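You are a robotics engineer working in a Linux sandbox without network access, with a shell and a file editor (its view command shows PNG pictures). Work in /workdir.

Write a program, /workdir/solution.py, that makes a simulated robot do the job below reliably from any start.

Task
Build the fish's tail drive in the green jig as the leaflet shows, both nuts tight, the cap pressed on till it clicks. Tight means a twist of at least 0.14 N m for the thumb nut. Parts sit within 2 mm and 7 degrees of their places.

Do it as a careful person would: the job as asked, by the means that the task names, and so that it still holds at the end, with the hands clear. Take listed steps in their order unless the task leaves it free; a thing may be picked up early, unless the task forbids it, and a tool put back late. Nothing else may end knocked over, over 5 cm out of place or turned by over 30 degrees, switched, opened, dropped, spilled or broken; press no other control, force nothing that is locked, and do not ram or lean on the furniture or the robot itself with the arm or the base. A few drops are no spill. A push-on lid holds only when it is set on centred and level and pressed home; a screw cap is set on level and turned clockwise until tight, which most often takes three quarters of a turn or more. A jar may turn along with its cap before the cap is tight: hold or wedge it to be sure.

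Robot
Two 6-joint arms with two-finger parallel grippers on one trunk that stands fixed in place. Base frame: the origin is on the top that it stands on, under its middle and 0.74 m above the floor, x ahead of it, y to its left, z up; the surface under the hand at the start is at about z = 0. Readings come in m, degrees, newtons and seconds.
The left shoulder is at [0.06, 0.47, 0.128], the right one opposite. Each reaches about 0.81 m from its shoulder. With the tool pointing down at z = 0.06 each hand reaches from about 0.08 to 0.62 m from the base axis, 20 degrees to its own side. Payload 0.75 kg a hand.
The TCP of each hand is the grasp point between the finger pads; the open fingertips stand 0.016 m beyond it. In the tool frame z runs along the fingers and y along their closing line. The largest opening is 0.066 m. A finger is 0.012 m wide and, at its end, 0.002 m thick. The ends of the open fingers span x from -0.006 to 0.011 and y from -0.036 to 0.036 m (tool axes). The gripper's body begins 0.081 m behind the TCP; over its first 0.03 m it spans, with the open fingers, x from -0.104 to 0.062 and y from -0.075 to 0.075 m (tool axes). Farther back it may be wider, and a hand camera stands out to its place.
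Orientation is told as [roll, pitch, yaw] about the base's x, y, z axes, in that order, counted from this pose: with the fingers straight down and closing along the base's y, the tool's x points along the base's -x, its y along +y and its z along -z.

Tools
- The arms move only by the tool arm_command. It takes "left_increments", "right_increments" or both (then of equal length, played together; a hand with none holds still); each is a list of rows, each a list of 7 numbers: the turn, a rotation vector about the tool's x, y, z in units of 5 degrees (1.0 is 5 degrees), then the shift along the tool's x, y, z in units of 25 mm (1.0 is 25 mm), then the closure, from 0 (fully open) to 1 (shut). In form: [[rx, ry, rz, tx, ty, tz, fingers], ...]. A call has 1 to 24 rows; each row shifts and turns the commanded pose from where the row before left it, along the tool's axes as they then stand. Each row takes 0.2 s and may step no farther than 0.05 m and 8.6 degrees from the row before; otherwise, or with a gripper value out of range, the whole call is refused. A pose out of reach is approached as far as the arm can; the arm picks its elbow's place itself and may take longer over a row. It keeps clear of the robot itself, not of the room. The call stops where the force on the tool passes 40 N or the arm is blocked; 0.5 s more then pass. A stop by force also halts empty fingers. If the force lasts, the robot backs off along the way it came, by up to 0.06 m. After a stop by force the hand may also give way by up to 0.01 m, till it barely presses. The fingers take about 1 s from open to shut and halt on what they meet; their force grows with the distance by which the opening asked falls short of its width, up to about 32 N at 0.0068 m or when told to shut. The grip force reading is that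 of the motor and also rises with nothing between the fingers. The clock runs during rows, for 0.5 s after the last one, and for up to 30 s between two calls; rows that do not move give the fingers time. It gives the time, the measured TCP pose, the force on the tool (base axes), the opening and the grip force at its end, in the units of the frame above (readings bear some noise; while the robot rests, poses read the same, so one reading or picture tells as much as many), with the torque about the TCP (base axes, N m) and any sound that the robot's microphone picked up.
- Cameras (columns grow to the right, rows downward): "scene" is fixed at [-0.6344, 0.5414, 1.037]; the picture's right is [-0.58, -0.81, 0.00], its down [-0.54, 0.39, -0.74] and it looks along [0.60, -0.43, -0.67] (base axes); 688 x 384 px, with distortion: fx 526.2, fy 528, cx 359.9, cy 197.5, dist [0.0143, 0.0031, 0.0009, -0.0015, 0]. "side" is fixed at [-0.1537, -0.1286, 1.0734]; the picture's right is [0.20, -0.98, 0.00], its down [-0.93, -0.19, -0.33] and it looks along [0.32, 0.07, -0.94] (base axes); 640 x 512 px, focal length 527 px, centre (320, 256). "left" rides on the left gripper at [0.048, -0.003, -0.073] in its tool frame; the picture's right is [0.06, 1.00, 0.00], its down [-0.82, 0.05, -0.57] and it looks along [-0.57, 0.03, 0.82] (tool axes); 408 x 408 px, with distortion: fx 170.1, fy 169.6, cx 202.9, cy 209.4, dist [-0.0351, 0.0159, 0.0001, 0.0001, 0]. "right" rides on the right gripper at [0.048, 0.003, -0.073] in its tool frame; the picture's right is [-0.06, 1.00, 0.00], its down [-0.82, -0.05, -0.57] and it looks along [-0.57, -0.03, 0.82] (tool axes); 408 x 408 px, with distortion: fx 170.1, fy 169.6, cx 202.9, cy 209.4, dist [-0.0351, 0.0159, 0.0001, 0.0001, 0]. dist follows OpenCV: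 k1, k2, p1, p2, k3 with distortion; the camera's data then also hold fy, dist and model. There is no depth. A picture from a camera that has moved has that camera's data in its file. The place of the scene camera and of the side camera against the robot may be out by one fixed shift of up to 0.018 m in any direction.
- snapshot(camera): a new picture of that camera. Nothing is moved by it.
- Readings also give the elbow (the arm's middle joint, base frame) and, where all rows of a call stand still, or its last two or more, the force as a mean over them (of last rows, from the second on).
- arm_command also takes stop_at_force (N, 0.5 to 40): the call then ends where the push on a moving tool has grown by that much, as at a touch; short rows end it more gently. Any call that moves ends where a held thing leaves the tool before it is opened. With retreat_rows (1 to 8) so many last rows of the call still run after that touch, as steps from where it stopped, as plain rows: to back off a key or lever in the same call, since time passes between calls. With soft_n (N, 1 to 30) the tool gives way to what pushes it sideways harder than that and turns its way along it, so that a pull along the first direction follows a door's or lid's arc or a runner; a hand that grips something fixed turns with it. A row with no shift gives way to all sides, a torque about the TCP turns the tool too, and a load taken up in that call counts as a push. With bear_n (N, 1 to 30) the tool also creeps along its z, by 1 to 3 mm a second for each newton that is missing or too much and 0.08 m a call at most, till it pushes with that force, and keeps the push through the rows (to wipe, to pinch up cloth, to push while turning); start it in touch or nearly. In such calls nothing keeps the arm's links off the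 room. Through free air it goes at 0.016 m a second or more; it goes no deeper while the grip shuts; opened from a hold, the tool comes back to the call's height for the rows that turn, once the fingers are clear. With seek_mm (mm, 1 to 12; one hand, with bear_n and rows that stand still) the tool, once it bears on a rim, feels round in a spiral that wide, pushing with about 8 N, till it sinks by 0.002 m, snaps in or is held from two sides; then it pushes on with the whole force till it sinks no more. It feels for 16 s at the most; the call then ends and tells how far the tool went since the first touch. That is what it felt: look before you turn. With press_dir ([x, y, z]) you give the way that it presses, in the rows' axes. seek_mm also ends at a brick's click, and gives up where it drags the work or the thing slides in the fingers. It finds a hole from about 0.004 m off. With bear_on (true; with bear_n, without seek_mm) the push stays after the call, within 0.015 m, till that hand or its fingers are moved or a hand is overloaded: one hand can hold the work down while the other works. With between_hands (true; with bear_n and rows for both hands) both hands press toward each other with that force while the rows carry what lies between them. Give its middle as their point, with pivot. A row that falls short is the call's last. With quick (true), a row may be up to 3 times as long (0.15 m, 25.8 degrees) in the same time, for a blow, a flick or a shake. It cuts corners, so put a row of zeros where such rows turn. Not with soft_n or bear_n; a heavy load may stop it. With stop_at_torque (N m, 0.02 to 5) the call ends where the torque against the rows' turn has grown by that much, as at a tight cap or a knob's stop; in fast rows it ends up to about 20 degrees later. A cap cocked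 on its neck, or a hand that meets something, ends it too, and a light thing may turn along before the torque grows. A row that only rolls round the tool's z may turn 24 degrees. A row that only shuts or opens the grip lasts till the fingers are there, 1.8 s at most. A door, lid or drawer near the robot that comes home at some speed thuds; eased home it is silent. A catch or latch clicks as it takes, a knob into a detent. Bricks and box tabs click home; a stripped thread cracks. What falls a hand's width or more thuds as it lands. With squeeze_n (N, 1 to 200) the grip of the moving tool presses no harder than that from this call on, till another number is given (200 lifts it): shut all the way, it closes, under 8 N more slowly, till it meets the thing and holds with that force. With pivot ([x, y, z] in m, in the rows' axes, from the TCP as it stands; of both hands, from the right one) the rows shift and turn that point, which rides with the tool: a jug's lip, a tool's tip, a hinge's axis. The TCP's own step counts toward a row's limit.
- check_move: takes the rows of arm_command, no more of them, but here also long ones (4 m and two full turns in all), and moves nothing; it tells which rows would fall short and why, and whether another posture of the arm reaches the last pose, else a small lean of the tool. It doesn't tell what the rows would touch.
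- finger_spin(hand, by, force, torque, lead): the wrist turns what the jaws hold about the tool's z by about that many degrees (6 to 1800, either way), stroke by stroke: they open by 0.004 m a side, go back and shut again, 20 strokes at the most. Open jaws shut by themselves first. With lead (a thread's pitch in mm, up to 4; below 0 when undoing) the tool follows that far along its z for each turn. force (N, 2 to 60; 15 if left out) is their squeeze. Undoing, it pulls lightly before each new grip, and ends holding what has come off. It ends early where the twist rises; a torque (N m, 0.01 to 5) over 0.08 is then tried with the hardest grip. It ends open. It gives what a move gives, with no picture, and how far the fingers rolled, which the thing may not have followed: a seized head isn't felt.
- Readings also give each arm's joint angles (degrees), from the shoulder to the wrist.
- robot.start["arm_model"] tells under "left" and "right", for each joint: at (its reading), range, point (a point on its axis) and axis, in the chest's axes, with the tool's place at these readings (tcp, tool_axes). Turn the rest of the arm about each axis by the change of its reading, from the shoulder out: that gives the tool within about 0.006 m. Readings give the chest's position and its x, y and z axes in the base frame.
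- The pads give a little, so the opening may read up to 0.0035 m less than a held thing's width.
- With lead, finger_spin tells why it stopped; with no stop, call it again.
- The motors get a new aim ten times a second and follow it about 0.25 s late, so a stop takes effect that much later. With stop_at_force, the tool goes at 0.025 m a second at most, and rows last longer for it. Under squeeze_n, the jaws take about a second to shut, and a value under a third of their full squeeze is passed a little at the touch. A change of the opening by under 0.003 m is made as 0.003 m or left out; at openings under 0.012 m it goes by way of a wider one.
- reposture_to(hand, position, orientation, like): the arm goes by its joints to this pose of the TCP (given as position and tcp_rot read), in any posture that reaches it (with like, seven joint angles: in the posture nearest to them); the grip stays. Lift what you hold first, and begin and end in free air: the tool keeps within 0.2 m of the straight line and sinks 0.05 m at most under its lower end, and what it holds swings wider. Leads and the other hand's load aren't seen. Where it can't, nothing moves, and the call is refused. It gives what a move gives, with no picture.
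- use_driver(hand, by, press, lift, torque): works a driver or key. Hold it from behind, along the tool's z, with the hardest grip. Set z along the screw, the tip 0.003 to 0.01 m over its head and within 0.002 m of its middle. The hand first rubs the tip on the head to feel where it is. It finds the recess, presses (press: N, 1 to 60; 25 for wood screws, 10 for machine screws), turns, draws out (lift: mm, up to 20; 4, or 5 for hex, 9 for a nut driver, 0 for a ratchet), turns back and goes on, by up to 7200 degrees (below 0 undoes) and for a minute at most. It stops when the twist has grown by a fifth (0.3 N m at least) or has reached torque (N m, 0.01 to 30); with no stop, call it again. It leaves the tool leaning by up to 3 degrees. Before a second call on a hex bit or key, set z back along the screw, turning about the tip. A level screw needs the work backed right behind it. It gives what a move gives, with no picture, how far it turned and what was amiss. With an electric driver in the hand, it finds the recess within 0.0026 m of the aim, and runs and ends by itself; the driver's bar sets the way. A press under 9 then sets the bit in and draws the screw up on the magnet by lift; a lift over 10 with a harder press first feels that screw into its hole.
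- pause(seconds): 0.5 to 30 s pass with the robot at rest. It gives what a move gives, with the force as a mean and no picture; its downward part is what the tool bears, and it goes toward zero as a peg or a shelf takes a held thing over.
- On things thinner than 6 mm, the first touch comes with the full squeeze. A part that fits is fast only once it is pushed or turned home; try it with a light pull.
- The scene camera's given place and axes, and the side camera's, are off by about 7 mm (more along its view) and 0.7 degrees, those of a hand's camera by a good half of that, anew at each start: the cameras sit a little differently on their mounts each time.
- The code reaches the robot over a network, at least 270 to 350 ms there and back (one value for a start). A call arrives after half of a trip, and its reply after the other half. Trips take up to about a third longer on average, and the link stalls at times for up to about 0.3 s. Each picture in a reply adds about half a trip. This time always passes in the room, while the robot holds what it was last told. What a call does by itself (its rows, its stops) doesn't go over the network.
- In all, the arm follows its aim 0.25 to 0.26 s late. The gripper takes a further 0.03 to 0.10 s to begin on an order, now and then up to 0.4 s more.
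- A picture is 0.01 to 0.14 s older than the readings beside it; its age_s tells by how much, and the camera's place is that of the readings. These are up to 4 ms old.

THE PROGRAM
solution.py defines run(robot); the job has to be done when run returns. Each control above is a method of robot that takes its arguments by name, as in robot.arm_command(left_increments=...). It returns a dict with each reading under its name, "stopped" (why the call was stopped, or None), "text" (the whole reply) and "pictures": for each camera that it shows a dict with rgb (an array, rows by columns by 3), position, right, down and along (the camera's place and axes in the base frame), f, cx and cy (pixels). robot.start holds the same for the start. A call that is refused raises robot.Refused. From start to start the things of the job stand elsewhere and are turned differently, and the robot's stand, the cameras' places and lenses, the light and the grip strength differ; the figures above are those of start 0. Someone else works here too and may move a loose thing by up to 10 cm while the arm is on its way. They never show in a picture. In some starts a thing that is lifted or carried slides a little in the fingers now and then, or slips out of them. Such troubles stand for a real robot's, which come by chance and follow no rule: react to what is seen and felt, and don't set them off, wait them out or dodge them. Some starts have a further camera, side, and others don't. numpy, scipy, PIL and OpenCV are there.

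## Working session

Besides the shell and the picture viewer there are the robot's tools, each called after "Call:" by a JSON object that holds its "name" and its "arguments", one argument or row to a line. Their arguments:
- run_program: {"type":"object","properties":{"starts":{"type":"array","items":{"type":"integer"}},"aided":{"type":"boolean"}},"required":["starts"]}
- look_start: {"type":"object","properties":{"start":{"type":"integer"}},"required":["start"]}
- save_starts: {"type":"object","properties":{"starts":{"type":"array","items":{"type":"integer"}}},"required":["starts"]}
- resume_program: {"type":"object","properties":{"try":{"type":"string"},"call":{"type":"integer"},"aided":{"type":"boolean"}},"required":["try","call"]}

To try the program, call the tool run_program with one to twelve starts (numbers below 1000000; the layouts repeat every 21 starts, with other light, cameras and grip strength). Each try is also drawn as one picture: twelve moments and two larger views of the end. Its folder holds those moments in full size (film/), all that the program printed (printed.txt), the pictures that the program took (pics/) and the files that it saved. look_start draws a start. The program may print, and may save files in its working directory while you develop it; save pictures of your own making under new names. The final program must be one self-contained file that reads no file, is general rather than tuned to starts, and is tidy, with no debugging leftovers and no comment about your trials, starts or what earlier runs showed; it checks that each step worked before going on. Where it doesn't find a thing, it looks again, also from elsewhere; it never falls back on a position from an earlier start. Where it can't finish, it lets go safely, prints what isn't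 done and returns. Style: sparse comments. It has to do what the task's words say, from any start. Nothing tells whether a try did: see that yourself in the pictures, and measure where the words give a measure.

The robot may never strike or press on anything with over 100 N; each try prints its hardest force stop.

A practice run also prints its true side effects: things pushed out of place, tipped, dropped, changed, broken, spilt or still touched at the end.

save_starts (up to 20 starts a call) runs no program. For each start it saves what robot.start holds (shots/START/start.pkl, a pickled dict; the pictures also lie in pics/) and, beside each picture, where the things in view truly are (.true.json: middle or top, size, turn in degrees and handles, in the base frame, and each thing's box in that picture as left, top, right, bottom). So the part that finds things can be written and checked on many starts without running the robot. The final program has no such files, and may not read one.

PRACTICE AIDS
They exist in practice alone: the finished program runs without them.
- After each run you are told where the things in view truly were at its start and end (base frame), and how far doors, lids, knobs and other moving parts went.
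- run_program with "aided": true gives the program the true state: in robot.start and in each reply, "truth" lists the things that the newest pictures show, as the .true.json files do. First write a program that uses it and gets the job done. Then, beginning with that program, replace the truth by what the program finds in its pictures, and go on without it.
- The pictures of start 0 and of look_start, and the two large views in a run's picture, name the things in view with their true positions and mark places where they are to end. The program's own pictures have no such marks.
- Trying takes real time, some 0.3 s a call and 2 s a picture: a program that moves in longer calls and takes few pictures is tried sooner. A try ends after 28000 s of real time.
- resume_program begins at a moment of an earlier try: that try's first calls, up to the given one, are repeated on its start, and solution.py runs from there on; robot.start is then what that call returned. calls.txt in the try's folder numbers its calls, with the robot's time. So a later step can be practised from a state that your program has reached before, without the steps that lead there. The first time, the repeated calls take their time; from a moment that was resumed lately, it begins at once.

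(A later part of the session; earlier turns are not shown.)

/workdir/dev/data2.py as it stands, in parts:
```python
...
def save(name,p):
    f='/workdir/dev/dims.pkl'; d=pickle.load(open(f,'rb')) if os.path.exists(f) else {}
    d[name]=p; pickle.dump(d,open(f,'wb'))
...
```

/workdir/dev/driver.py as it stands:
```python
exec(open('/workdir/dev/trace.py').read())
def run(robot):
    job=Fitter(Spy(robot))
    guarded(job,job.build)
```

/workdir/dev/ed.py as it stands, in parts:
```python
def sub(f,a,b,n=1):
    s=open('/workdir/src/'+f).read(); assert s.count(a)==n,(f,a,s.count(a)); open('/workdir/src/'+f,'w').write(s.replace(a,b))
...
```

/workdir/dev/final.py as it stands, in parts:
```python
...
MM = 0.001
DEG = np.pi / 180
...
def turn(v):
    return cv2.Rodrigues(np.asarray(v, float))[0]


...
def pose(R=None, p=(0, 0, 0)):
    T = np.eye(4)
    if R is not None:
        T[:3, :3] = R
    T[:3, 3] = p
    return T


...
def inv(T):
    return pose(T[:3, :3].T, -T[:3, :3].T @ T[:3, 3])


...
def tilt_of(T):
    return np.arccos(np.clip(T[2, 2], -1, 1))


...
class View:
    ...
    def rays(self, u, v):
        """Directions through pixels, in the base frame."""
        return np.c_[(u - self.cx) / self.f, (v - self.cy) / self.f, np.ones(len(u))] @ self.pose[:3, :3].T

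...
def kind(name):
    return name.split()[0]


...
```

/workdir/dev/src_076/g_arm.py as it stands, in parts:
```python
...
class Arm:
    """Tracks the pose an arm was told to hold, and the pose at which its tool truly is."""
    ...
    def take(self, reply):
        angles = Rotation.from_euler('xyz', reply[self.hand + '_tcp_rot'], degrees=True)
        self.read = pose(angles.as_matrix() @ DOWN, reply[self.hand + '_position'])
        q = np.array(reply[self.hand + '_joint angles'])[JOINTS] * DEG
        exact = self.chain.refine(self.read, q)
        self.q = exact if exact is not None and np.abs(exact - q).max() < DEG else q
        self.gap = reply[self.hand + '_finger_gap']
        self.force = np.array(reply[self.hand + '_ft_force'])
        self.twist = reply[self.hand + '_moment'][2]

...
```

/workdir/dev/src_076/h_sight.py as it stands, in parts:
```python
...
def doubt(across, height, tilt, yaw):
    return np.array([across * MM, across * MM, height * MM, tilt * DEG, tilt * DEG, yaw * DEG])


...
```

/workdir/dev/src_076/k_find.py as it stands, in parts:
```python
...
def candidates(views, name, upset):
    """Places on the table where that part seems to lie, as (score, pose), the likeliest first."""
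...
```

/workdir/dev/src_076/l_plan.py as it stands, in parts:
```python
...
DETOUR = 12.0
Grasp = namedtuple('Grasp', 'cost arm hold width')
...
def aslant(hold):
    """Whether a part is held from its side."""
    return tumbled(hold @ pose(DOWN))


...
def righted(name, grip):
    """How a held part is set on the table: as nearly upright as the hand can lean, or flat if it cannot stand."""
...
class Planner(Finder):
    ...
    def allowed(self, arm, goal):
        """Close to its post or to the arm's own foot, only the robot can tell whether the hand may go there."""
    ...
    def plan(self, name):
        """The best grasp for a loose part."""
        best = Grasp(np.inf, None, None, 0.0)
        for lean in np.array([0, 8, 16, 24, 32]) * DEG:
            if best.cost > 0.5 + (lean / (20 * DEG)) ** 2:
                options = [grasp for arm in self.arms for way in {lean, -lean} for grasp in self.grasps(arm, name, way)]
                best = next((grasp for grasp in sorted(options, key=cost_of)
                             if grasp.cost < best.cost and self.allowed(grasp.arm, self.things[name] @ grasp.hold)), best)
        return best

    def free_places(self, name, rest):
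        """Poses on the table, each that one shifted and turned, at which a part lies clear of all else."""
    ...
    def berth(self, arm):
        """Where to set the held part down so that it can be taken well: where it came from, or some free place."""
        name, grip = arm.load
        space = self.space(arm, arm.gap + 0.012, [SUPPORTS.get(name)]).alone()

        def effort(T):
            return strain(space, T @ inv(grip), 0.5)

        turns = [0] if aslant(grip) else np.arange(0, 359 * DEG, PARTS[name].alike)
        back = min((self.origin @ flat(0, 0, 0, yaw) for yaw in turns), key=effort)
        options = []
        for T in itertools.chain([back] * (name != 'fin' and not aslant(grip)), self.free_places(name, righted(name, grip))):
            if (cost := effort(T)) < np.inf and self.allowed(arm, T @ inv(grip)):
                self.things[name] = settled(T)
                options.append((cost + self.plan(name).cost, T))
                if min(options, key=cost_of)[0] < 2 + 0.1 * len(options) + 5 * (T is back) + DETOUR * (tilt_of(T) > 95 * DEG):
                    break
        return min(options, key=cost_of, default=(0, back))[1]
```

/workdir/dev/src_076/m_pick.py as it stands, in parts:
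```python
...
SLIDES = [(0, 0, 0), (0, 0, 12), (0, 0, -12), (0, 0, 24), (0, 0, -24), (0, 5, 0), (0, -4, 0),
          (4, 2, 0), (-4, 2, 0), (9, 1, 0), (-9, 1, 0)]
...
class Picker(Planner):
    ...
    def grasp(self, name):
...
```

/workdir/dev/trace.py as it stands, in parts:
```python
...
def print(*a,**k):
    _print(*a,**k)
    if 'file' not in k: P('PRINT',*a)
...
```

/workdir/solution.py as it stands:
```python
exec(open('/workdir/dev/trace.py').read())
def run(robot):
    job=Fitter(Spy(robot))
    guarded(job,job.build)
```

```bash
cd /workdir; echo == 342; sed -n '/install motor/,/STATE motor/p' runs/077_start342/trace.txt | cut -c1-190 | head -90
```

```text
== 342
[125] ==== install motor t=364 cpu 85 mem 334
[127]   NO REACH
[129]   NO REACH
[130]   NO REACH
[131]   NO REACH
[132]   NO REACH
[133]   NO REACH
[134]   NO REACH
[164] plan motor cost 12.5 left yaw 90 lean 8 width 38
[169]  loose motor pic 37 share 0.35 moved [-0.6  0.5 -0.   0.   0.   0.7] [198.1 402.7  -0. ] yaw -96.8 tilt 0.0 TRUTH [197. 405.] yaw -97 tilt 0 z [ 0. 15.]
[173]  loose motor pic 38 share 0.41 moved [-0.1  0.1 -0.   0.   0.  -0.4] [198.1 402.8  -0.1] yaw -97.3 tilt 0.0 TRUTH [197. 405.] yaw -97 tilt 0 z [ 0. 15.]
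[177]  held motor pic 39 share 0.40 change [ 0.1 -0.1 -0.1 -0.  -0.3  0.2 -0.1] gap 37.3 TRUTH [198. 405.] yaw -97 tilt 0 z [25. 40.]
[177]   PUT BACK
[180]   BERTH [303.3 229.5   0. ] yaw -164.3 tilt 0.0 cpu 0
[186] PRINT the motor has to be taken anew; trying again
[187] ==== install motor t=425 cpu 90 mem 334
[187] plan motor cost 0.6 left yaw 0 lean 0 width 20
[191]  loose motor pic 40 share 0.73 moved [ 1.1  0.5 -0.5  0.   0.   0. ] [302.4 228.7  -0.5] yaw -164.3 tilt 0.0 TRUTH [303. 232.] yaw -164 tilt 0 z [ 0. 15.]
[195]  loose motor pic 41 share 0.64 moved [ 0.3 -0.  -0.3  0.   0.  -0.1] [302.1 228.6  -0.8] yaw -164.4 tilt 0.0 TRUTH [303. 232.] yaw -164 tilt 0 z [ 0. 15.]
[199]  held motor pic 42 share 0.68 change [-0.3 -0.3 -0.3 -1.7  1.4  0.5 -1. ] gap 18.6 TRUTH [303. 232.] yaw -163 tilt 0 z [24. 39.]
[202]   OFFER [0. 0.]
[203]  works motor pic 43 shares [0.48 0.67 0.58] tool [-0.1 -0.4 -0.1 -0.2 -0.   0. ] first [ 0.   0.2  0.1  0.6 -0.5  0.2 -1.2] off [ 0.5 -0.3 17.8  0.9 -1.   0.4]
[204]    offset [ 1.1 11.5] xy [ 0.9 -0.5] F [0.  3.6 0.1]
[206]    offset [0.7 9.8] xy [-0.2 -0.7] F [-0.5  0.3 -1.6]
[208]  works motor pic 44 shares [0.45 0.61 0.62] tool [ 0.3 -0.3 -0.2 -0.   0.  -0. ] first [ 0.1  0.3  0.2  1.4 -0.8 -0.1 -0.7] off [ 0.1  0.3  4.2  1.4 -0.8 -0.1]
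[208]    offset [0.4 4.4] xy [ 0.3 -0.1] F [-0.5  2.  -1.3]
[210]  works motor pic 45 shares [0.49 0.57 0.63] tool [-0.1 -0.4 -0.3 -0.1  0.1 -0.1] first [ 0.  -0.   0.  -0.2 -0.7  0.  -0.5] off [ 0.3 -0.   0.6  0.1 -0.9 -0.2]
[210]    offset [0.3 0.9] xy [-0.  -0.3] F [-1.9  6.8 -0.9]
[210]   LET GO swing 0.0
[218]  seated motor pic 46 shares [0.59 0.78 0.63] tool [ 0.4  0.  -0.5  0.  -0.  -0. ] col 0.99 off [-0.1 -0.2  1.   0.4  0.1 -0.4] TRUTH [165.  91.] yaw -91 tilt 0 z [14. 29.]
[218]  CHECK motor 0.0 TRUTH [165.  91.] yaw -91 tilt 0 z [14. 29.]
[218] STATE motor call 218 t=490
```

```bash
cd /workdir; cat dev/lint.py; python dev/lint.py; cat src/a_geom.py src/f_chain.py; awk 'length>120{print FILENAME": "FNR": "$0}' src/*.py
```

```text
import ast,builtins,glob,re
src=''.join(open(f).read() for f in sorted(glob.glob('/workdir/src/*.py'))); open('/workdir/dev/final.py','w').write(src)
import symtable
top=symtable.symtable(src,'f','exec'); G={s.get_name() for s in top.get_symbols() if s.is_assigned() or s.is_imported() or s.is_namespace()}|set(dir(builtins))
def walk(t):
    for s in t.get_symbols():
        if s.is_global() and s.is_referenced() and s.get_name() not in G: print('undefined',s.get_name(),'in',t.get_name())
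        if t.get_type()=='function' and s.is_local() and not s.is_referenced() and s.get_name() not in('_','self','.0') and not any(s.get_name() in [x.get_name() for x in c.get_symbols() if x.is_free()] for c in t.get_children()): print('unused',s.get_name(),'in',t.get_name())
    for c in t.get_children(): walk(c)
walk(top)
tree=ast.parse(src); defs=set(); attrs=set()
for n in ast.walk(tree):
    if isinstance(n,(ast.FunctionDef,ast.ClassDef)): defs.add(n.name)
    if isinstance(n,ast.Attribute) and isinstance(n.ctx,ast.Store): defs.add(n.attr)
    if isinstance(n,ast.Attribute) and isinstance(n.ctx,ast.Load) and isinstance(n.value,ast.Name) and n.value.id in('self','arm','part','space','job','sighting','best','chain'): attrs.add(n.attr)
print('unknown attrs',attrs-defs)
print('never used',[d for d in defs|(G-set(dir(builtins))) if len(re.findall(r'\b%s\b'%d,src))<2])
print('long lines',[i+1 for i,l in enumerate(src.split('\n')) if len(l)>120],'lines',src.count('\n'))
unused step in jacobian
unused x in lathe
unused y in lathe
unused n in lathe
unused terms in finish
unused side in finger_mesh
unused outline in along
unused section in fin_mesh
unused x in fin_mesh
unused y in upright
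unused x in poses
unused placed in frame
unused T in equations
unused mask in genexpr
unused masses in torques
unused speed in paced
unused at in paced
unused mount in finger_poses
unused gap in finger_poses
unused eyes in poses
unused size in coarse_scales
unused weight in route
unused T in above
unused without in clouds
unused y in rows
unused views in find_fin
unused spot in postures
unused mesh in confirm
unused sweep in confirm
unused name in cleared
unused bodies in cleared
unused lean in holds
unused rough in believe
unused name in favourites
unused part in favourites
unused view in favourites
unused pivot in slid
unused loose in slid
unused without in works
unused grip in wiggle
unused angle in wiggle
unused there in wiggle
unused fitted in sight_seated
unused pitch in sight_seated
unknown attrs {'astype', 'cost'}
never used ['force']
long lines [337, 753, 1258, 1321, 1745, 1967, 1990, 1994, 2272, 2550] lines 2842
"""Builds the fish's tail drive in the green jig.

Every part is located by fitting a rendered model to pictures of the hand cameras. The same
fits calibrate the arms, and tell after each step whether the part has gone home.
"""
import contextlib
import copy
import itertools
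from collections import namedtuple

import cv2
import numpy as np
from scipy import sparse
from scipy.linalg import block_diag
from scipy.spatial import Delaunay, KDTree
from scipy.spatial.transform import Rotation

MM = 0.001
DEG = np.pi / 180
DOWN = np.diag([-1.0, 1.0, -1.0])
UP = np.array([0.0, 0.0, 1.0])


# ---------------------------------------------------------------- geometry

def turn(v):
    return cv2.Rodrigues(np.asarray(v, float))[0]


def turn_vector(R):
    return Rotation.from_matrix(R).as_rotvec()


def spin(angle):
    return turn([0, 0, angle])


def pose(R=None, p=(0, 0, 0)):
    T = np.eye(4)
    if R is not None:
        T[:3, :3] = R
    T[:3, 3] = p
    return T


def shift(x=0.0, y=0.0, z=0.0):
    return pose(None, (x, y, z))


def flat(x, y, z, yaw):
    return pose(spin(yaw), (x, y, z))


def inv(T):
    return pose(T[:3, :3].T, -T[:3, :3].T @ T[:3, 3])


def twist(v):
    return pose(turn(v[3:6]), v[:3])


def untwist(T):
    return np.r_[T[:3, 3], turn_vector(T[:3, :3])]


def apply(T, points):
    return np.asarray(points, float) @ T[:3, :3].T + T[:3, 3]


def yaw_of(T):
    return np.arctan2(T[1, 0] - T[0, 1], T[0, 0] + T[1, 1])


def tilt_of(T):
    return np.arccos(np.clip(T[2, 2], -1, 1))


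def tumbled(T):
    return tilt_of(T) > 45 * DEG


def wrap(angle, period=2 * np.pi):
    return (angle + period / 2) % period - period / 2


def norm(v):
    return float(np.linalg.norm(v))


def cost_of(option):
    return option[0]


def best_first(scored):
    return sorted(scored, key=lambda option: -option[0])


def jacobian(function, x, step=1e-6):
    base = function(x)
    return base, np.stack([(function(x + step * e) - base) / step for e in np.eye(len(x))], -1)


# ---------------------------------------------------------------- kinematics

JOINTS = [0, 1, 3, 4, 5, 6]


def pointing_down(position, yaw):
    return pose(spin(yaw) @ DOWN, position)


def heading(T):
    return yaw_of(T[:3, :3] @ DOWN)


class Chain:
    def __init__(self, model, chest):
        self.rest = np.array(model['at'])[JOINTS] * DEG
        self.limits = np.array(model['range'])[JOINTS].T * DEG
        self.points = np.array(model['point'])[JOINTS] + [0, 0, chest[2]]
        self.axes = np.array(model['axis'])[JOINTS]
        self.axes /= np.linalg.norm(self.axes, axis=1)[:, None]
        u, _, vt = np.linalg.svd(np.array(model['tool_axes']).T)
        self.end = pose(u @ vt, np.add(model['tcp'], [0, 0, chest[2]]))
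        self.base, self.clockwise = self.points[1], np.sign(self.axes[5] @ self.end[:3, 2])
        self.span = norm(self.points[2] - self.base) + norm(self.points[4] - self.points[2])

    def links(self, q):
        """The tool's pose, and the direction and a point of each joint's axis."""
        R, t, axes, points = np.eye(3), np.zeros(3), [], []
        for axis, point, angle in zip(self.axes, self.points, q - self.rest):
            axes.append(R @ axis)
            points.append(R @ point + t)
            R = R @ turn(axis * angle)
            t = points[-1] - R @ point
        return pose(R, t) @ self.end, np.array(axes), np.array(points)

    def tool(self, q):
        return self.links(q)[0]

    def torques(self, q):
        """Gravity's torque on each joint."""
        T, axes, points = self.links(q)
        masses = [(1, 0.8, 0.3 * points[1] + 0.7 * points[2]), (2, 0.35, 0.5 * (points[2] + points[3])),
                  (3, 0.4, 0.5 * (points[3] + points[4])), (4, 0.8, 0.6 * points[4] + 0.4 * T[:3, 3])]
        levers = np.array([sum((m * (c - points[j]) for link, m, c in masses if link >= j), np.zeros(3))
                           for j in range(6)])
        return 9.81 * (axes[:, 1] * levers[:, 0] - axes[:, 0] * levers[:, 1])

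    def refine(self, goal, q):
        q = np.array(q, float)
        for _ in range(30):
            T, axes, points = self.links(q)
            error = np.r_[goal[:3, 3] - T[:3, 3], cv2.Rodrigues(goal[:3, :3] @ T[:3, :3].T)[0].ravel()]
            if norm(error) < 2e-5:
                return q
            J = np.vstack([np.cross(axes, T[:3, 3] - points).T, axes.T])
            step = np.linalg.solve(J.T @ J + 1e-7 * np.eye(6), J.T @ error)
            q += step * min(1, 0.5 / np.abs(step).max())
        return None

    def wrist(self, T):
        """Where the wrist is, from the shoulder, for a pose of the tool."""
        return T[:3, 3] - norm(self.end[:3, 3] - self.points[4]) * T[:3, 2] - self.base

    def solve(self, goal):
        """Joint angles for a pose with the elbow up and the wrist bent down, or None."""
        wrist = self.wrist(goal)
        if norm(wrist) > self.span - 0.008:
            return None
        q = np.array([np.arctan2(wrist[1], wrist[0]) * self.axes[0, 2], 0.2, 1.4, 0, 1.54, 0])
        x_axis = self.tool(q)[:3, :3].T @ goal[:3, 0]
        q[5] = np.arctan2(x_axis[1], x_axis[0]) * self.clockwise
        q = self.refine(goal, q)
        return q if q is not None and q[4] > 15 * DEG else None

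    def allows(self, q, margin=2 * DEG):
        return bool(np.all(q > self.limits[0] + margin) and np.all(q < self.limits[1] - margin))
src/c_parts.py: 120:     profile = [(4.1, 0), (7.45, 0), (7.45, 5), (10.55, 5), (10.55, 15.8), (4.1, 15.8), (3.25, 14.9), (3.25, 0.9), (4.1, 0)]
src/e_search.py: 85:         (x0, y0), (x1, y1) = np.maximum(uv.min(0) - 4, n).astype(int), np.minimum(uv.max(0) + 5, self.size - n).astype(int)
src/h_sight.py: 144:         spread = np.linalg.inv(H / 4 + np.diag(doubt(50, 50, 10, 10) ** -2.0)) + np.diag(doubt(0.2, 0.2, 0.06, 0.06) ** 2)
src/h_sight.py: 207:     spots, areas = view.pose[:2, 3] + rays[:, :2] * depth[:, None], (depth / view.f) ** 2 / np.maximum(-rays[:, 2], 1e-3)
src/k_find.py: 143:             found = candidates(views, kind(name), False) or name in self.upset and candidates(views, kind(name), True) or []
src/l_plan.py: 187:                              if grasp.cost < best.cost and self.allowed(grasp.arm, self.things[name] @ grasp.hold)), best)
src/l_plan.py: 210:         for T in itertools.chain([back] * (name != 'fin' and not aslant(grip)), self.free_places(name, righted(name, grip))):
src/l_plan.py: 214:                 if min(options, key=cost_of)[0] < 2 + 0.1 * len(options) + 5 * (T is back) + DETOUR * (tilt_of(T) > 95 * DEG):
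src/m_pick.py: 276:         guesses = [pivot @ pose(turn([0, pitch * DEG, 0]), (x * MM, 0, z * MM)) @ inv(pivot) @ grip for x, z, pitch in SLIDES]
src/n_build.py: 219:                 if height < 1.6 * MM and beside < 2 * MM and tilt_of(off) < (3 if name == 'fin' else 6) * DEG and centred:
```

```bash
cd /workdir; cat > /tmp/e.py <<'E'
exec(open('/workdir/dev/ed.py').read())
sub('c_parts.py',"""    profile = [(4.1, 0), (7.45, 0), (7.45, 5), (10.55, 5), (10.55, 15.8), (4.1, 15.8), (3.25, 14.9), (3.25, 0.9), (4.1, 0)]
""","""    profile = [(4.1, 0), (7.45, 0), (7.45, 5), (10.55, 5), (10.55, 15.8), (4.1, 15.8), (3.25, 14.9), (3.25, 0.9),
               (4.1, 0)]
""")
sub('e_search.py',"""        (x0, y0), (x1, y1) = np.maximum(uv.min(0) - 4, n).astype(int), np.minimum(uv.max(0) + 5, self.size - n).astype(int)
""","""        x0, y0 = np.maximum(uv.min(0) - 4, n).astype(int)
        x1, y1 = np.minimum(uv.max(0) + 5, self.size - n).astype(int)
""")
sub('h_sight.py',"""        spread = np.linalg.inv(H / 4 + np.diag(doubt(50, 50, 10, 10) ** -2.0)) + np.diag(doubt(0.2, 0.2, 0.06, 0.06) ** 2)
        return np.linalg.inv(np.linalg.cholesky(spread))
""","""        spread = np.linalg.inv(H / 4 + np.diag(doubt(50, 50, 10, 10) ** -2.0))
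        return np.linalg.inv(np.linalg.cholesky(spread + np.diag(doubt(0.2, 0.2, 0.06, 0.06) ** 2)))
""")
sub('h_sight.py',"""    spots, areas = view.pose[:2, 3] + rays[:, :2] * depth[:, None], (depth / view.f) ** 2 / np.maximum(-rays[:, 2], 1e-3)
""","""    spots = view.pose[:2, 3] + rays[:, :2] * depth[:, None]
    areas = (depth / view.f) ** 2 / np.maximum(-rays[:, 2], 1e-3)
""")
sub('k_find.py',"""            found = candidates(views, kind(name), False) or name in self.upset and candidates(views, kind(name), True) or []
""","""            found = candidates(views, kind(name), False)
            if not found and name in self.upset:
                found = candidates(views, kind(name), True)
""")
sub('l_plan.py',"""                best = next((grasp for grasp in sorted(options, key=cost_of)
                             if grasp.cost < best.cost and self.allowed(grasp.arm, self.things[name] @ grasp.hold)), best)
""","""                better = sorted((grasp for grasp in options if grasp.cost < best.cost), key=cost_of)
                best = next((grasp for grasp in better if self.allowed(grasp.arm, self.things[name] @ grasp.hold)), best)
""".replace("best = next((grasp for grasp in better if self.allowed(grasp.arm, self.things[name] @ grasp.hold)), best)","best = next((grasp for grasp in better if self.allowed(grasp.arm, T @ grasp.hold)), best)"))
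sub('l_plan.py',"        best = Grasp(np.inf, None, None, 0.0)\n","        T, best = self.things[name], Grasp(np.inf, None, None, 0.0)\n")
sub('l_plan.py',"""        options = []
        for T in itertools.chain([back] * (name != 'fin' and not aslant(grip)), self.free_places(name, righted(name, grip))):
""","""        options, places = [], self.free_places(name, righted(name, grip))
        for T in places if name == 'fin' or aslant(grip) else itertools.chain([back], places):
""")
sub('l_plan.py',"""                if min(options, key=cost_of)[0] < 2 + 0.1 * len(options) + 5 * (T is back) + DETOUR * (tilt_of(T) > 95 * DEG):
""","""                good_enough = 2 + 0.1 * len(options) + 5 * (T is back) + DETOUR * (tilt_of(T) > 95 * DEG)
                if min(options, key=cost_of)[0] < good_enough:
""")
sub('m_pick.py',"""        guesses = [pivot @ pose(turn([0, pitch * DEG, 0]), (x * MM, 0, z * MM)) @ inv(pivot) @ grip for x, z, pitch in SLIDES]
""","""        guesses = [pivot @ pose(turn([0, pitch * DEG, 0]), (x * MM, 0, z * MM)) @ inv(pivot) @ grip
                   for x, z, pitch in SLIDES]
""")
sub('n_build.py',"""                if height < 1.6 * MM and beside < 2 * MM and tilt_of(off) < (3 if name == 'fin' else 6) * DEG and centred:
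""","""                upright = tilt_of(off) < (3 if name == 'fin' else 6) * DEG
                if height < 1.6 * MM and beside < 2 * MM and upright and centred:
""")
sub('g_arm.py',"        self.force = np.array(reply[self.hand + '_ft_force'])\n","")
E
python /tmp/e.py; python dev/lint.py | tail -3
cat >> dev/harness.py <<'E'
_take=Arm.take
def take(self,reply):
    _take(self,reply); self.force=np.array(reply[self.hand+'_ft_force'])
Arm.take=take
E
cp dev/final.py solution.py; python -m py_compile solution.py && echo ok; rm -rf dev/src_078; cp -r src dev/src_078
```

```text
unknown attrs {'astype', 'cost'}
never used []
long lines [] lines 2849
ok
```

Call:
{"name": "run_program", "arguments": {
  "starts": [400,401,402,403,404,405,406,407,408,409]
}}

```text
start 400: the program ran to its end; ended at 1648 s after 760 calls; force stops 0; side effects: none; picture: runs/078_start400/film.png
truly, at the start (base frame, m): drive chassis middle [0.229, 0.339, 0.024], turned 146.0 degrees; drive motor middle [0.005, 0.16, 0.008], turned 12.0 degrees; crown gear middle [0.259, 0.222, 0.008], turned -55.0 degrees; middle gear middle [0.203, 0.192, 0.008], turned -95.0 degrees; sector gear middle [0.234, 0.087, 0.017], turned -70.0 degrees; gear bridge middle [0.038, -0.235, 0.015], turned -104.0 degrees; fin arm middle [0.201, -0.144, 0.011], turned 87.0 degrees; tail fin middle [0.279, -0.271, 0.095], turned 0.0 degrees; thumb nut middle [0.246, -0.021, 0.008], turned -5.0 degrees; thumb nut middle [0.111, -0.34, 0.008], turned 176.0 degrees; shaft cap middle [0.319, -0.03, 0.007], turned -48.0 degrees; leaflet middle [0.483, 0.177, 0.133], turned -79.0 degrees; fin stand middle [0.279, -0.271, 0.012], turned -90.0 degrees; bridge rest middle [0.037, -0.237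, 0.006], turned -104.0 degrees
truly, at the end (base frame, m): drive chassis middle [0.165, 0.05, 0.034], turned -90.0 degrees; drive motor middle [0.166, 0.091, 0.022], turned -90.0 degrees; crown gear middle [0.165, 0.063, 0.022], turned -84.0 degrees; middle gear middle [0.165, 0.042, 0.03], turned -127.0 degrees; sector gear middle [0.164, 0.017, 0.046], turned -90.0 degrees; gear bridge middle [0.165, 0.05, 0.042], turned -91.0 degrees; fin arm middle [0.164, 0.015, 0.058], turned -89.0 degrees; tail fin middle [0.164, 0.016, 0.137], turned -89.0 degrees; thumb nut middle [0.166, 0.121, 0.053], turned -73.0 degrees; thumb nut middle [0.164, -0.021, 0.053], turned 148.0 degrees; shaft cap middle [0.164, 0.015, 0.062], turned -10.0 degrees; fin stand middle [0.279, -0.271, 0.012], turned -90.0 degrees; leaflet middle [0.483, 0.177, 0.133], turned -79.0 degrees; bridge rest middle [0.037, -0.237, 0.006], turned -104.0 degrees
The tail drive is built.

start 401: the program ran to its end; ended at 2677 s after 1175 calls; force stops 0; side effects: none; picture: runs/078_start401/film.png
truly, at the start (base frame, m): drive chassis middle [0.292, 0.372, 0.024], turned 19.0 degrees; drive motor middle [0.196, 0.179, 0.008], turned -72.0 degrees; crown gear middle [0.038, 0.09, 0.008], turned -39.0 degrees; middle gear middle [0.113, 0.172, 0.008], turned 141.0 degrees; sector gear middle [0.263, -0.14, 0.017], turned 98.0 degrees; gear bridge middle [0.002, -0.216, 0.015], turned -78.0 degrees; fin arm middle [0.264, 0.017, 0.011], turned -3.0 degrees; tail fin middle [0.148, -0.242, 0.095], turned 18.0 degrees; thumb nut middle [0.094, -0.007, 0.008], turned -92.0 degrees; thumb nut middle [0.268, -0.073, 0.008], turned 16.0 degrees; shaft cap middle [0.066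, -0.342, 0.007], turned 153.0 degrees; leaflet middle [0.427, -0.016, 0.133], turned -86.0 degrees; fin stand middle [0.148, -0.242, 0.012], turned -72.0 degrees; bridge rest middle [0.002, -0.218, 0.006], turned -78.0 degrees
truly, at the end (base frame, m): drive chassis middle [0.165, -0.051, 0.034], turned -90.0 degrees; drive motor middle [0.166, -0.01, 0.022], turned -90.0 degrees; crown gear middle [0.165, -0.038, 0.022], turned -148.0 degrees; middle gear middle [0.165, -0.058, 0.03], turned 154.0 degrees; sector gear middle [0.165, -0.083, 0.046], turned -90.0 degrees; gear bridge middle [0.165, -0.05, 0.042], turned -91.0 degrees; fin arm middle [0.165, -0.085, 0.058], turned -90.0 degrees; tail fin middle [0.165, -0.085, 0.137], turned -90.0 degrees; thumb nut middle [0.165, 0.02, 0.053], turned 141.0 degrees; thumb nut middle [0.165, -0.122, 0.053], turned 27.0 degrees; shaft cap middle [0.165, -0.085, 0.062], turned 134.0 degrees; fin stand middle [0.185, -0.234, 0.012], turned -68.0 degrees; bridge rest middle [0.002, -0.218, 0.006], turned -78.0 degrees
the bridge has to be taken anew; trying again
out of the left arm's reach; trying again
the bridge has to be taken anew; trying again
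The tail drive is built.

start 402: the program ran to its end; ended at 1639 s after 758 calls; force stops 0; side effects: none; picture: runs/078_start402/film.png
truly, at the start (base frame, m): drive chassis middle [0.202, 0.313, 0.024], turned -125.0 degrees; drive motor middle [0.071, 0.202, 0.008], turned -109.0 degrees; crown gear middle [0.012, 0.121, 0.008], turned 119.0 degrees; middle gear middle [0.238, 0.078, 0.008], turned 25.0 degrees; sector gear middle [0.069, 0.316, 0.017], turned -67.0 degrees; gear bridge middle [0.027, -0.177, 0.015], turned -96.0 degrees; fin arm middle [0.219, -0.195, 0.011], turned 88.0 degrees; tail fin middle [0.172, -0.326, 0.095], turned 30.0 degrees; thumb nut middle [0.266, -0.057, 0.008], turned -135.0 degrees; thumb nut middle [0.213, -0.132, 0.008], turned 48.0 degrees; shaft cap middle [0.071, 0.019, 0.007], turned -161.0 degrees; fin stand middle [0.172, -0.326, 0.012], turned -60.0 degrees
truly, at the end (base frame, m): drive chassis middle [0.165, 0.0, 0.034], turned -90.0 degrees; drive motor middle [0.166, 0.041, 0.022], turned -90.0 degrees; crown gear middle [0.165, 0.012, 0.022], turned 109.0 degrees; middle gear middle [0.165, -0.008, 0.03], turned -41.0 degrees; sector gear middle [0.165, -0.032, 0.046], turned -90.0 degrees; gear bridge middle [0.165, 0.0, 0.042], turned -91.0 degrees; fin arm middle [0.165, -0.035, 0.058], turned 90.0 degrees; tail fin middle [0.165, -0.035, 0.137], turned -90.0 degrees; thumb nut middle [0.165, 0.071, 0.053], turned -154.0 degrees; thumb nut middle [0.165, -0.071, 0.053], turned 25.0 degrees; shaft cap middle [0.165, -0.034, 0.062], turned -100.0 degrees; fin stand middle [0.173, -0.325, 0.012], turned -60.0 degrees
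the fin is not between the fingers; trying again
The tail drive is built.

start 403: the program ran to its end; ended at 1537 s after 728 calls; force stops 0; side effects: none; picture: runs/078_start403/film.png
truly, at the start (base frame, m): drive chassis middle [0.125, 0.258, 0.024], turned -125.0 degrees; drive motor middle [0.349, 0.408, 0.008], turned 70.0 degrees; crown gear middle [0.225, 0.255, 0.008], turned 63.0 degrees; middle gear middle [0.216, 0.433, 0.008], turned 66.0 degrees; sector gear middle [0.338, 0.046, 0.017], turned -20.0 degrees; gear bridge middle [0.03, -0.198, 0.015], turned -123.0 degrees; fin arm middle [0.247, -0.109, 0.011], turned 71.0 degrees; tail fin middle [0.19, -0.265, 0.095], turned 29.0 degrees; thumb nut middle [0.254, 0.013, 0.008], turned -12.0 degrees; thumb nut middle [0.33, -0.194, 0.008], turned -132.0 degrees; shaft cap middle [0.068, -0.343, 0.007], turned 45.0 degrees; leaflet middle [0.494, 0.081, 0.133], turned -95.0 degrees; fin stand middle [0.19, -0.265, 0.012], turned -61.0 degrees; bridge rest middle [0.029, -0.2, 0.006], turned -123.0 degrees
truly, at the end (base frame, m): drive chassis middle [0.165, 0.05, 0.034], turned -90.0 degrees; drive motor middle [0.166, 0.091, 0.022], turned -90.0 degrees; crown gear middle [0.165, 0.062, 0.022], turned 30.0 degrees; middle gear middle [0.165, 0.042, 0.03], turned -11.0 degrees; sector gear middle [0.165, 0.017, 0.046], turned -91.0 degrees; gear bridge middle [0.165, 0.049, 0.042], turned -91.0 degrees; fin arm middle [0.165, 0.015, 0.058], turned 90.0 degrees; tail fin middle [0.165, 0.016, 0.137], turned -90.0 degrees; thumb nut middle [0.166, 0.121, 0.053], turned -65.0 degrees; thumb nut middle [0.165, -0.021, 0.053], turned -134.0 degrees; shaft cap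 middle [0.165, 0.015, 0.062], turned 107.0 degrees; fin stand middle [0.19, -0.265, 0.012], turned -61.0 degrees; bridge rest middle [0.029, -0.2, 0.006], turned -123.0 degrees
The tail drive is built.

start 404: the program ran to its end; ended at 1635 s after 782 calls; force stops 0; side effects: none; picture: runs/078_start404/film.png
truly, at the start (base frame, m): drive chassis middle [0.252, 0.068, 0.024], turned -77.0 degrees; drive motor middle [0.21, 0.411, 0.008], turned -108.0 degrees; crown gear middle [0.234, 0.186, 0.008], turned 100.0 degrees; middle gear middle [0.108, 0.345, 0.008], turned -16.0 degrees; sector gear middle [0.343, 0.296, 0.017], turned -140.0 degrees; gear bridge middle [0.055, -0.138, 0.015], turned -84.0 degrees; fin arm middle [0.073, -0.287, 0.011], turned 19.0 degrees; tail fin middle [0.251, -0.203, 0.095], turned -8.0 degrees; thumb nut middle [0.174, -0.24, 0.008], turned -8.0 degrees; thumb nut middle [0.252, -0.055, 0.008], turned -40.0 degrees; shaft cap middle [0.12, -0.297, 0.007], turned -65.0 degrees; leaflet middle [0.416, 0.017, 0.133], turned -90.0 degrees; fin stand middle [0.251, -0.203, 0.012], turned -98.0 degrees; bridge rest middle [0.055, -0.141, 0.006], turned -84.0 degrees
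truly, at the end (base frame, m): drive chassis middle [0.165, 0.05, 0.034], turned -90.0 degrees; drive motor middle [0.166, 0.091, 0.022], turned -90.0 degrees; crown gear middle [0.165, 0.062, 0.022], turned 83.0 degrees; middle gear middle [0.165, 0.042, 0.03], turned -16.0 degrees; sector gear middle [0.165, 0.017, 0.046], turned -90.0 degrees; gear bridge middle [0.165, 0.05, 0.042], turned -91.0 degrees; fin arm middle [0.164, 0.015, 0.058], turned -90.0 degrees; tail fin middle [0.164, 0.015, 0.137], turned -90.0 degrees; thumb nut middle [0.164, -0.021, 0.053], turned -88.0 degrees; thumb nut middle [0.165, 0.121, 0.053], turned 101.0 degrees; shaft cap middle [0.165, 0.015, 0.062], turned -11.0 degrees; fin stand middle [0.252, -0.203, 0.012], turned -98.0 degrees
the motor has to be taken anew; trying again
The tail drive is built.

start 405: the program ran to its end; ended at 1733 s after 840 calls; force stops 0; side effects: none; picture: runs/078_start405/film.png
truly, at the start (base frame, m): drive chassis middle [0.279, 0.104, 0.024], turned -50.0 degrees; drive motor middle [0.197, 0.405, 0.008], turned -97.0 degrees; crown gear middle [0.27, 0.239, 0.008], turned 151.0 degrees; middle gear middle [0.1, 0.183, 0.008], turned -54.0 degrees; sector gear middle [0.275, -0.021, 0.017], turned 50.0 degrees; gear bridge middle [0.093, -0.124, 0.015], turned -69.0 degrees; fin arm middle [0.101, -0.297, 0.011], turned 6.0 degrees; tail fin middle [0.21, -0.261, 0.095], turned 7.0 degrees; thumb nut middle [0.018, -0.16, 0.008], turned -25.0 degrees; thumb nut middle [0.058, -0.284, 0.008], turned -6.0 degrees; shaft cap middle [0.267, -0.136, 0.007], turned -153.0 degrees; leaflet middle [0.494, 0.012, 0.133], turned -98.0 degrees; fin stand middle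 [0.21, -0.261, 0.012], turned -83.0 degrees; bridge rest middle [0.094, -0.126, 0.006], turned -69.0 degrees
truly, at the end (base frame, m): drive chassis middle [0.165, 0.049, 0.034], turned -90.0 degrees; drive motor middle [0.166, 0.09, 0.022], turned -90.0 degrees; crown gear middle [0.165, 0.062, 0.022], turned 119.0 degrees; middle gear middle [0.165, 0.042, 0.03], turned -49.0 degrees; sector gear middle [0.165, 0.017, 0.046], turned -90.0 degrees; gear bridge middle [0.165, 0.05, 0.042], turned -91.0 degrees; fin arm middle [0.165, 0.015, 0.058], turned -90.0 degrees; tail fin middle [0.164, 0.014, 0.137], turned -90.0 degrees; thumb nut middle [0.164, -0.022, 0.053], turned -64.0 degrees; thumb nut middle [0.165, 0.12, 0.053], turned 75.0 degrees; shaft cap middle [0.165, 0.015, 0.062], turned -145.0 degrees; fin stand middle [0.21, -0.262, 0.012], turned -83.0 degrees
the motor has to be taken anew; trying again
The tail drive is built.

start 406: the program ran to its end; ended at 1662 s after 767 calls; force stops 0; side effects: none; picture: runs/078_start406/film.png
truly, at the start (base frame, m): drive chassis middle [0.067, 0.201, 0.024], turned 91.0 degrees; drive motor middle [0.162, 0.193, 0.008], turned -61.0 degrees; crown gear middle [0.076, 0.066, 0.008], turned -150.0 degrees; middle gear middle [0.168, 0.317, 0.008], turned 74.0 degrees; sector gear middle [0.148, 0.112, 0.017], turned -108.0 degrees; gear bridge middle [0.026, -0.281, 0.015], turned -92.0 degrees; fin arm middle [0.009, -0.116, 0.011], turned -93.0 degrees; tail fin middle [0.359, -0.245, 0.095], turned 32.0 degrees; thumb nut middle [0.202, -0.334, 0.008], turned -97.0 degrees; thumb nut middle [0.268, -0.046, 0.008], turned 72.0 degrees; shaft cap middle [0.301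, -0.381, 0.007], turned -116.0 degrees; leaflet middle [0.468, 0.1, 0.133], turned -78.0 degrees; fin stand middle [0.359, -0.245, 0.012], turned -58.0 degrees; bridge rest middle [0.026, -0.284, 0.006], turned -92.0 degrees
truly, at the end (base frame, m): drive chassis middle [0.165, -0.05, 0.034], turned -90.0 degrees; drive motor middle [0.165, -0.008, 0.022], turned -91.0 degrees; crown gear middle [0.165, -0.037, 0.022], turned 125.0 degrees; middle gear middle [0.165, -0.057, 0.03], turned 62.0 degrees; sector gear middle [0.165, -0.082, 0.046], turned -92.0 degrees; gear bridge middle [0.164, -0.049, 0.042], turned -90.0 degrees; fin arm middle [0.165, -0.084, 0.058], turned 88.0 degrees; tail fin middle [0.164, -0.084, 0.137], turned -92.0 degrees; thumb nut middle [0.166, 0.021, 0.053], turned -61.0 degrees; thumb nut middle [0.165, -0.121, 0.053], turned 83.0 degrees; shaft cap middle [0.165, -0.084, 0.062], turned -37.0 degrees; fin stand middle [0.358, -0.246, 0.012], turned -57.0 degrees; bridge rest middle [0.026, -0.284, 0.006], turned -92.0 degrees
The tail drive is built.

start 407: the program ran to its end; ended at 1662 s after 763 calls; force stops 0; side effects: none; picture: runs/078_start407/film.png
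truly, at the start (base frame, m): drive chassis middle [0.214, -0.387, 0.024], turned -107.0 degrees; drive motor middle [0.295, -0.153, 0.008], turned -59.0 degrees; crown gear middle [0.064, -0.237, 0.008], turned 69.0 degrees; middle gear middle [0.252, -0.217, 0.008], turned 158.0 degrees; sector gear middle [0.119, -0.336, 0.017], turned 146.0 degrees; gear bridge middle [0.263, 0.184, 0.015], turned 60.0 degrees; fin arm middle [0.03, -0.135, 0.011], turned 54.0 degrees; tail fin middle [-0.03, 0.267, 0.095], turned 167.0 degrees; thumb nut middle [0.074, 0.086, 0.008], turned -179.0 degrees; thumb nut middle [-0.046, 0.14, 0.008], turned 26.0 degrees; shaft cap middle [0.023, 0.122, 0.007], turned -164.0 degrees; bridge rest middle [0.264, 0.186, 0.006], turned 60.0 degrees
truly, at the end (base frame, m): drive chassis middle [0.135, -0.05, 0.034], turned 90.0 degrees; drive motor middle [0.135, -0.091, 0.022], turned 89.0 degrees; crown gear middle [0.135, -0.062, 0.022], turned 58.0 degrees; middle gear middle [0.135, -0.042, 0.03], turned -177.0 degrees; sector gear middle [0.136, -0.017, 0.046], turned 92.0 degrees; gear bridge middle [0.136, -0.05, 0.042], turned 89.0 degrees; fin arm middle [0.136, -0.015, 0.058], turned -89.0 degrees; tail fin middle [0.136, -0.015, 0.137], turned -89.0 degrees; thumb nut middle [0.135, 0.021, 0.053], turned -172.0 degrees; thumb nut middle [0.135, -0.121, 0.053], turned 104.0 degrees; shaft cap middle [0.135, -0.015, 0.062], turned 170.0 degrees; bridge rest middle [0.264, 0.186, 0.006], turned 60.0 degrees; fin stand middle [-0.03, 0.267, 0.012], turned 77.0 degrees
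the left arm stopped: left hand out of reach, approached as far as the arm can; trying again
The tail drive is built.

start 408: the program ran to its end; ended at 2116 s after 969 calls; force stops 0; side effects: none; picture: runs/078_start408/film.png
truly, at the start (base frame, m): drive chassis middle [0.011, 0.259, 0.024], turned 99.0 degrees; drive motor middle [0.173, 0.194, 0.008], turned -137.0 degrees; crown gear middle [0.208, 0.345, 0.008], turned 92.0 degrees; middle gear middle [0.236, 0.418, 0.008], turned 39.0 degrees; sector gear middle [0.264, 0.268, 0.017], turned -104.0 degrees; gear bridge middle [-0.04, -0.185, 0.015], turned -67.0 degrees; fin arm middle [0.232, 0.039, 0.011], turned 142.0 degrees; tail fin middle [0.228, -0.157, 0.095], turned 40.0 degrees; thumb nut middle [0.038, -0.265, 0.008], turned -167.0 degrees; thumb nut middle [0.096, -0.27, 0.008], turned 74.0 degrees; shaft cap middle [0.06, -0.311, 0.007], turned -19.0 degrees; leaflet middle [0.452, 0.016, 0.133], turned -89.0 degrees; fin stand middle [0.228, -0.157, 0.012], turned -50.0 degrees
truly, at the end (base frame, m): drive chassis middle [0.115, 0.049, 0.034], turned -90.0 degrees; drive motor middle [0.115, 0.09, 0.022], turned -90.0 degrees; crown gear middle [0.115, 0.062, 0.022], turned 41.0 degrees; middle gear middle [0.115, 0.042, 0.03], turned -70.0 degrees; sector gear middle [0.115, 0.017, 0.046], turned -90.0 degrees; gear bridge middle [0.115, 0.049, 0.042], turned -91.0 degrees; fin arm middle [0.115, 0.014, 0.058], turned -90.0 degrees; tail fin middle [0.116, 0.014, 0.137], turned 90.0 degrees; thumb nut middle [0.115, -0.022, 0.053], turned -136.0 degrees; thumb nut middle [0.115, 0.12, 0.053], turned 31.0 degrees; shaft cap middle [0.115, 0.015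, 0.062], turned -48.0 degrees; fin stand middle [0.248, -0.19, 0.012], turned -51.0 degrees
the fin is not between the fingers; trying again
The tail drive is built.

start 409: the program ran to its end; ended at 1593 s after 756 calls; force stops 0; side effects: none; picture: runs/078_start409/film.png
truly, at the start (base frame, m): drive chassis middle [0.076, 0.243, 0.024], turned 18.0 degrees; drive motor middle [0.304, -0.04, 0.008], turned -43.0 degrees; crown gear middle [0.184, 0.331, 0.008], turned 154.0 degrees; middle gear middle [0.047, 0.077, 0.008], turned -111.0 degrees; sector gear middle [0.246, -0.099, 0.017], turned 14.0 degrees; gear bridge middle [0.032, -0.215, 0.015], turned -108.0 degrees; fin arm middle [0.153, -0.27, 0.011], turned 31.0 degrees; tail fin middle [0.277, -0.313, 0.095], turned -4.0 degrees; thumb nut middle [0.146, -0.179, 0.008], turned 49.0 degrees; thumb nut middle [0.035, -0.343, 0.008], turned 173.0 degrees; shaft cap middle [0.322, -0.409, 0.007], turned 113.0 degrees; leaflet middle [0.51, -0.066, 0.133], turned -96.0 degrees; fin stand middle [0.277, -0.313, 0.012], turned -94.0 degrees; bridge rest middle [0.031, -0.217, 0.006], turned -108.0 degrees
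truly, at the end (base frame, m): drive chassis middle [0.165, 0.0, 0.034], turned -90.0 degrees; drive motor middle [0.166, 0.041, 0.022], turned -90.0 degrees; crown gear middle [0.165, 0.012, 0.022], turned 118.0 degrees; middle gear middle [0.165, -0.008, 0.03], turned 152.0 degrees; sector gear middle [0.165, -0.032, 0.046], turned -92.0 degrees; gear bridge middle [0.165, 0.0, 0.042], turned -91.0 degrees; fin arm middle [0.165, -0.035, 0.058], turned -92.0 degrees; tail fin middle [0.165, -0.035, 0.137], turned -92.0 degrees; thumb nut middle [0.165, 0.071, 0.053], turned 48.0 degrees; thumb nut middle [0.165, -0.071, 0.053], turned 155.0 degrees; shaft cap middle [0.165, -0.034, 0.062], turned -114.0 degrees; fin stand middle [0.277, -0.314, 0.012], turned -94.0 degrees; bridge rest middle [0.031, -0.217, 0.006], turned -108.0 degrees
The tail drive is built.
```

```bash
cd /workdir; cp solution.py dev/final_078.py; ls runs/078_start401 runs/078_start401/film; python -c "
from PIL import Image
a=Image.open('runs/078_start401/film.png').convert('RGB'); print(a.size); a.thumbnail((1300,1300)); a.save('v/a.jpg',quality=88)"; echo; cat runs/07[4-7]*/trace.txt | grep '!!' | sed 's/^\[[0-9]*\] *!! *//' | cut -c1-70 | sed 's/[0-9.]\+/N/g' | sort | uniq -c | sort -rn | head -20; echo; for s in 328 331 334; do grep -B3 "STATE tight" runs/077_start$s/trace.txt | grep roll; grep "roll" runs/077_start$s/trace.txt | awk '{print $NF}' | sort -g | sed -n '1,3p;$p' | tr '\n' ' '; echo; done
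```

```text
runs/078_start401:
calls.txt
film
film.png
pics
printed.txt
solution.py

runs/078_start401/film:
00_0s.png
01_75s.png
02_182s.png
03_260s.png
04_408s.png
05_625s.png
06_961s.png
07_1257s.png
08_1549s.png
09_1812s.png
10_2228s.png
11_2677s.png
(1280, 1000)

     21 snap 
      8 stopped in row N (left hand): it sank and bears again, or is held from
      3 stopped in row N (right hand): it sank and bears again, or is held fro
      2 stopped in row N (left hand): the held thing left the tool; the comman
      1 thud stopped in row N (right hand): the held thing left the tool; the 
      1 stopped in row N (right hand): the held thing left the tool; the comma
      1 stopped in row N (right hand): the held thing left the tool; the comm

[474]    roll 4 ->-27.4 twist 0.23 
[639]    roll 12 ->-47.9 twist 0.23 
-0.03 -0.02 0.00 0.23 
[459]    roll 12 ->-19.4 twist 0.23 
[646]    roll 4 ->-39.9 twist 0.25 
-0.04 -0.02 -0.02 0.25 
[420]    roll 4 ->-8.2 twist 0.29 
[590]    roll 4 ->0.6 twist 0.25 
-0.06 -0.03 -0.01 0.29 
```

View /workdir/v/a.jpg

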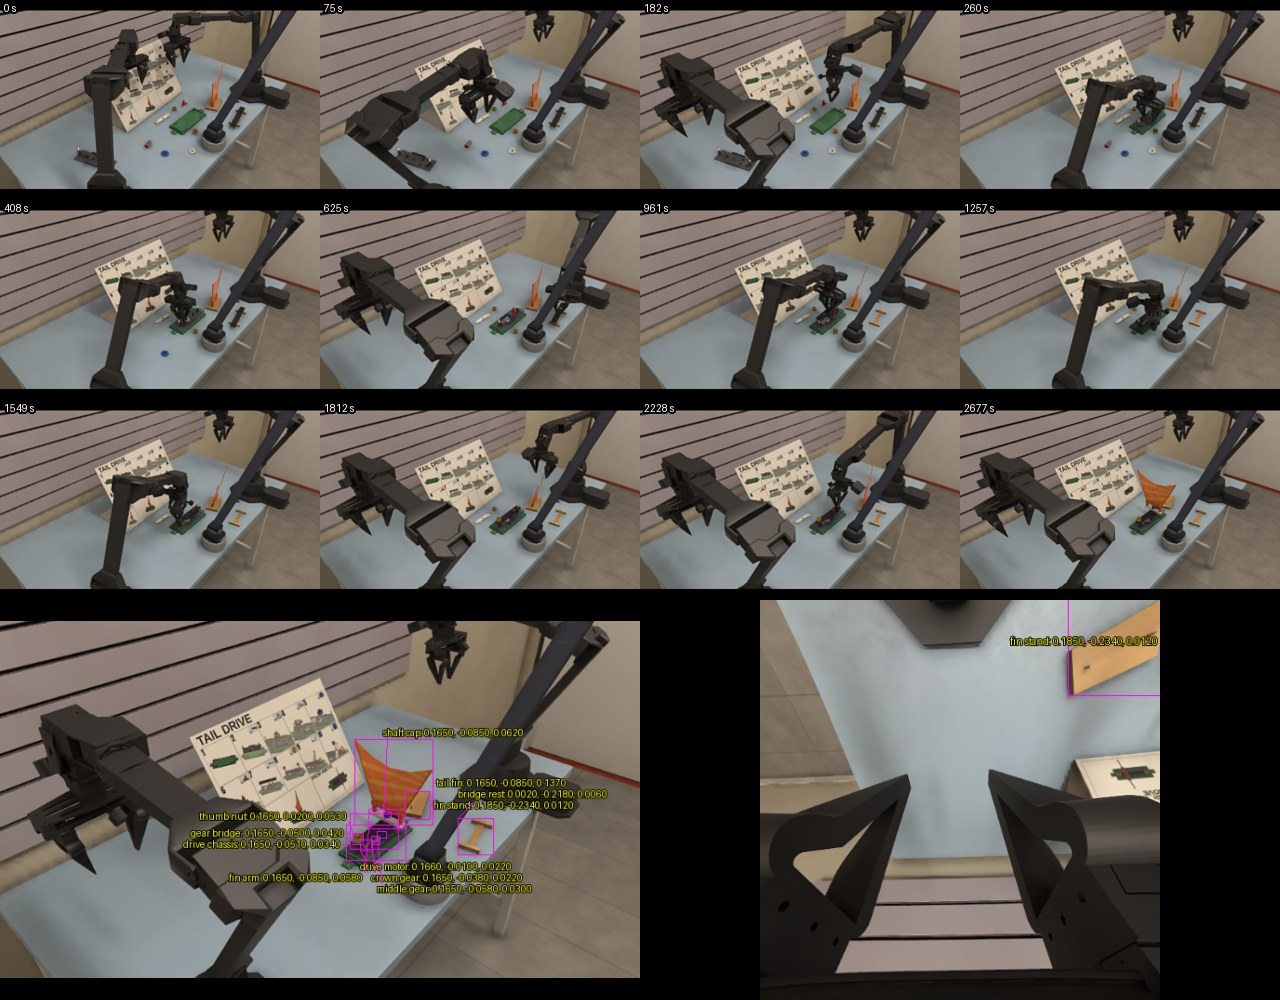

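```bash
cd /workdir; cp dev/driver.py solution.py
```

```text
(no output)
```

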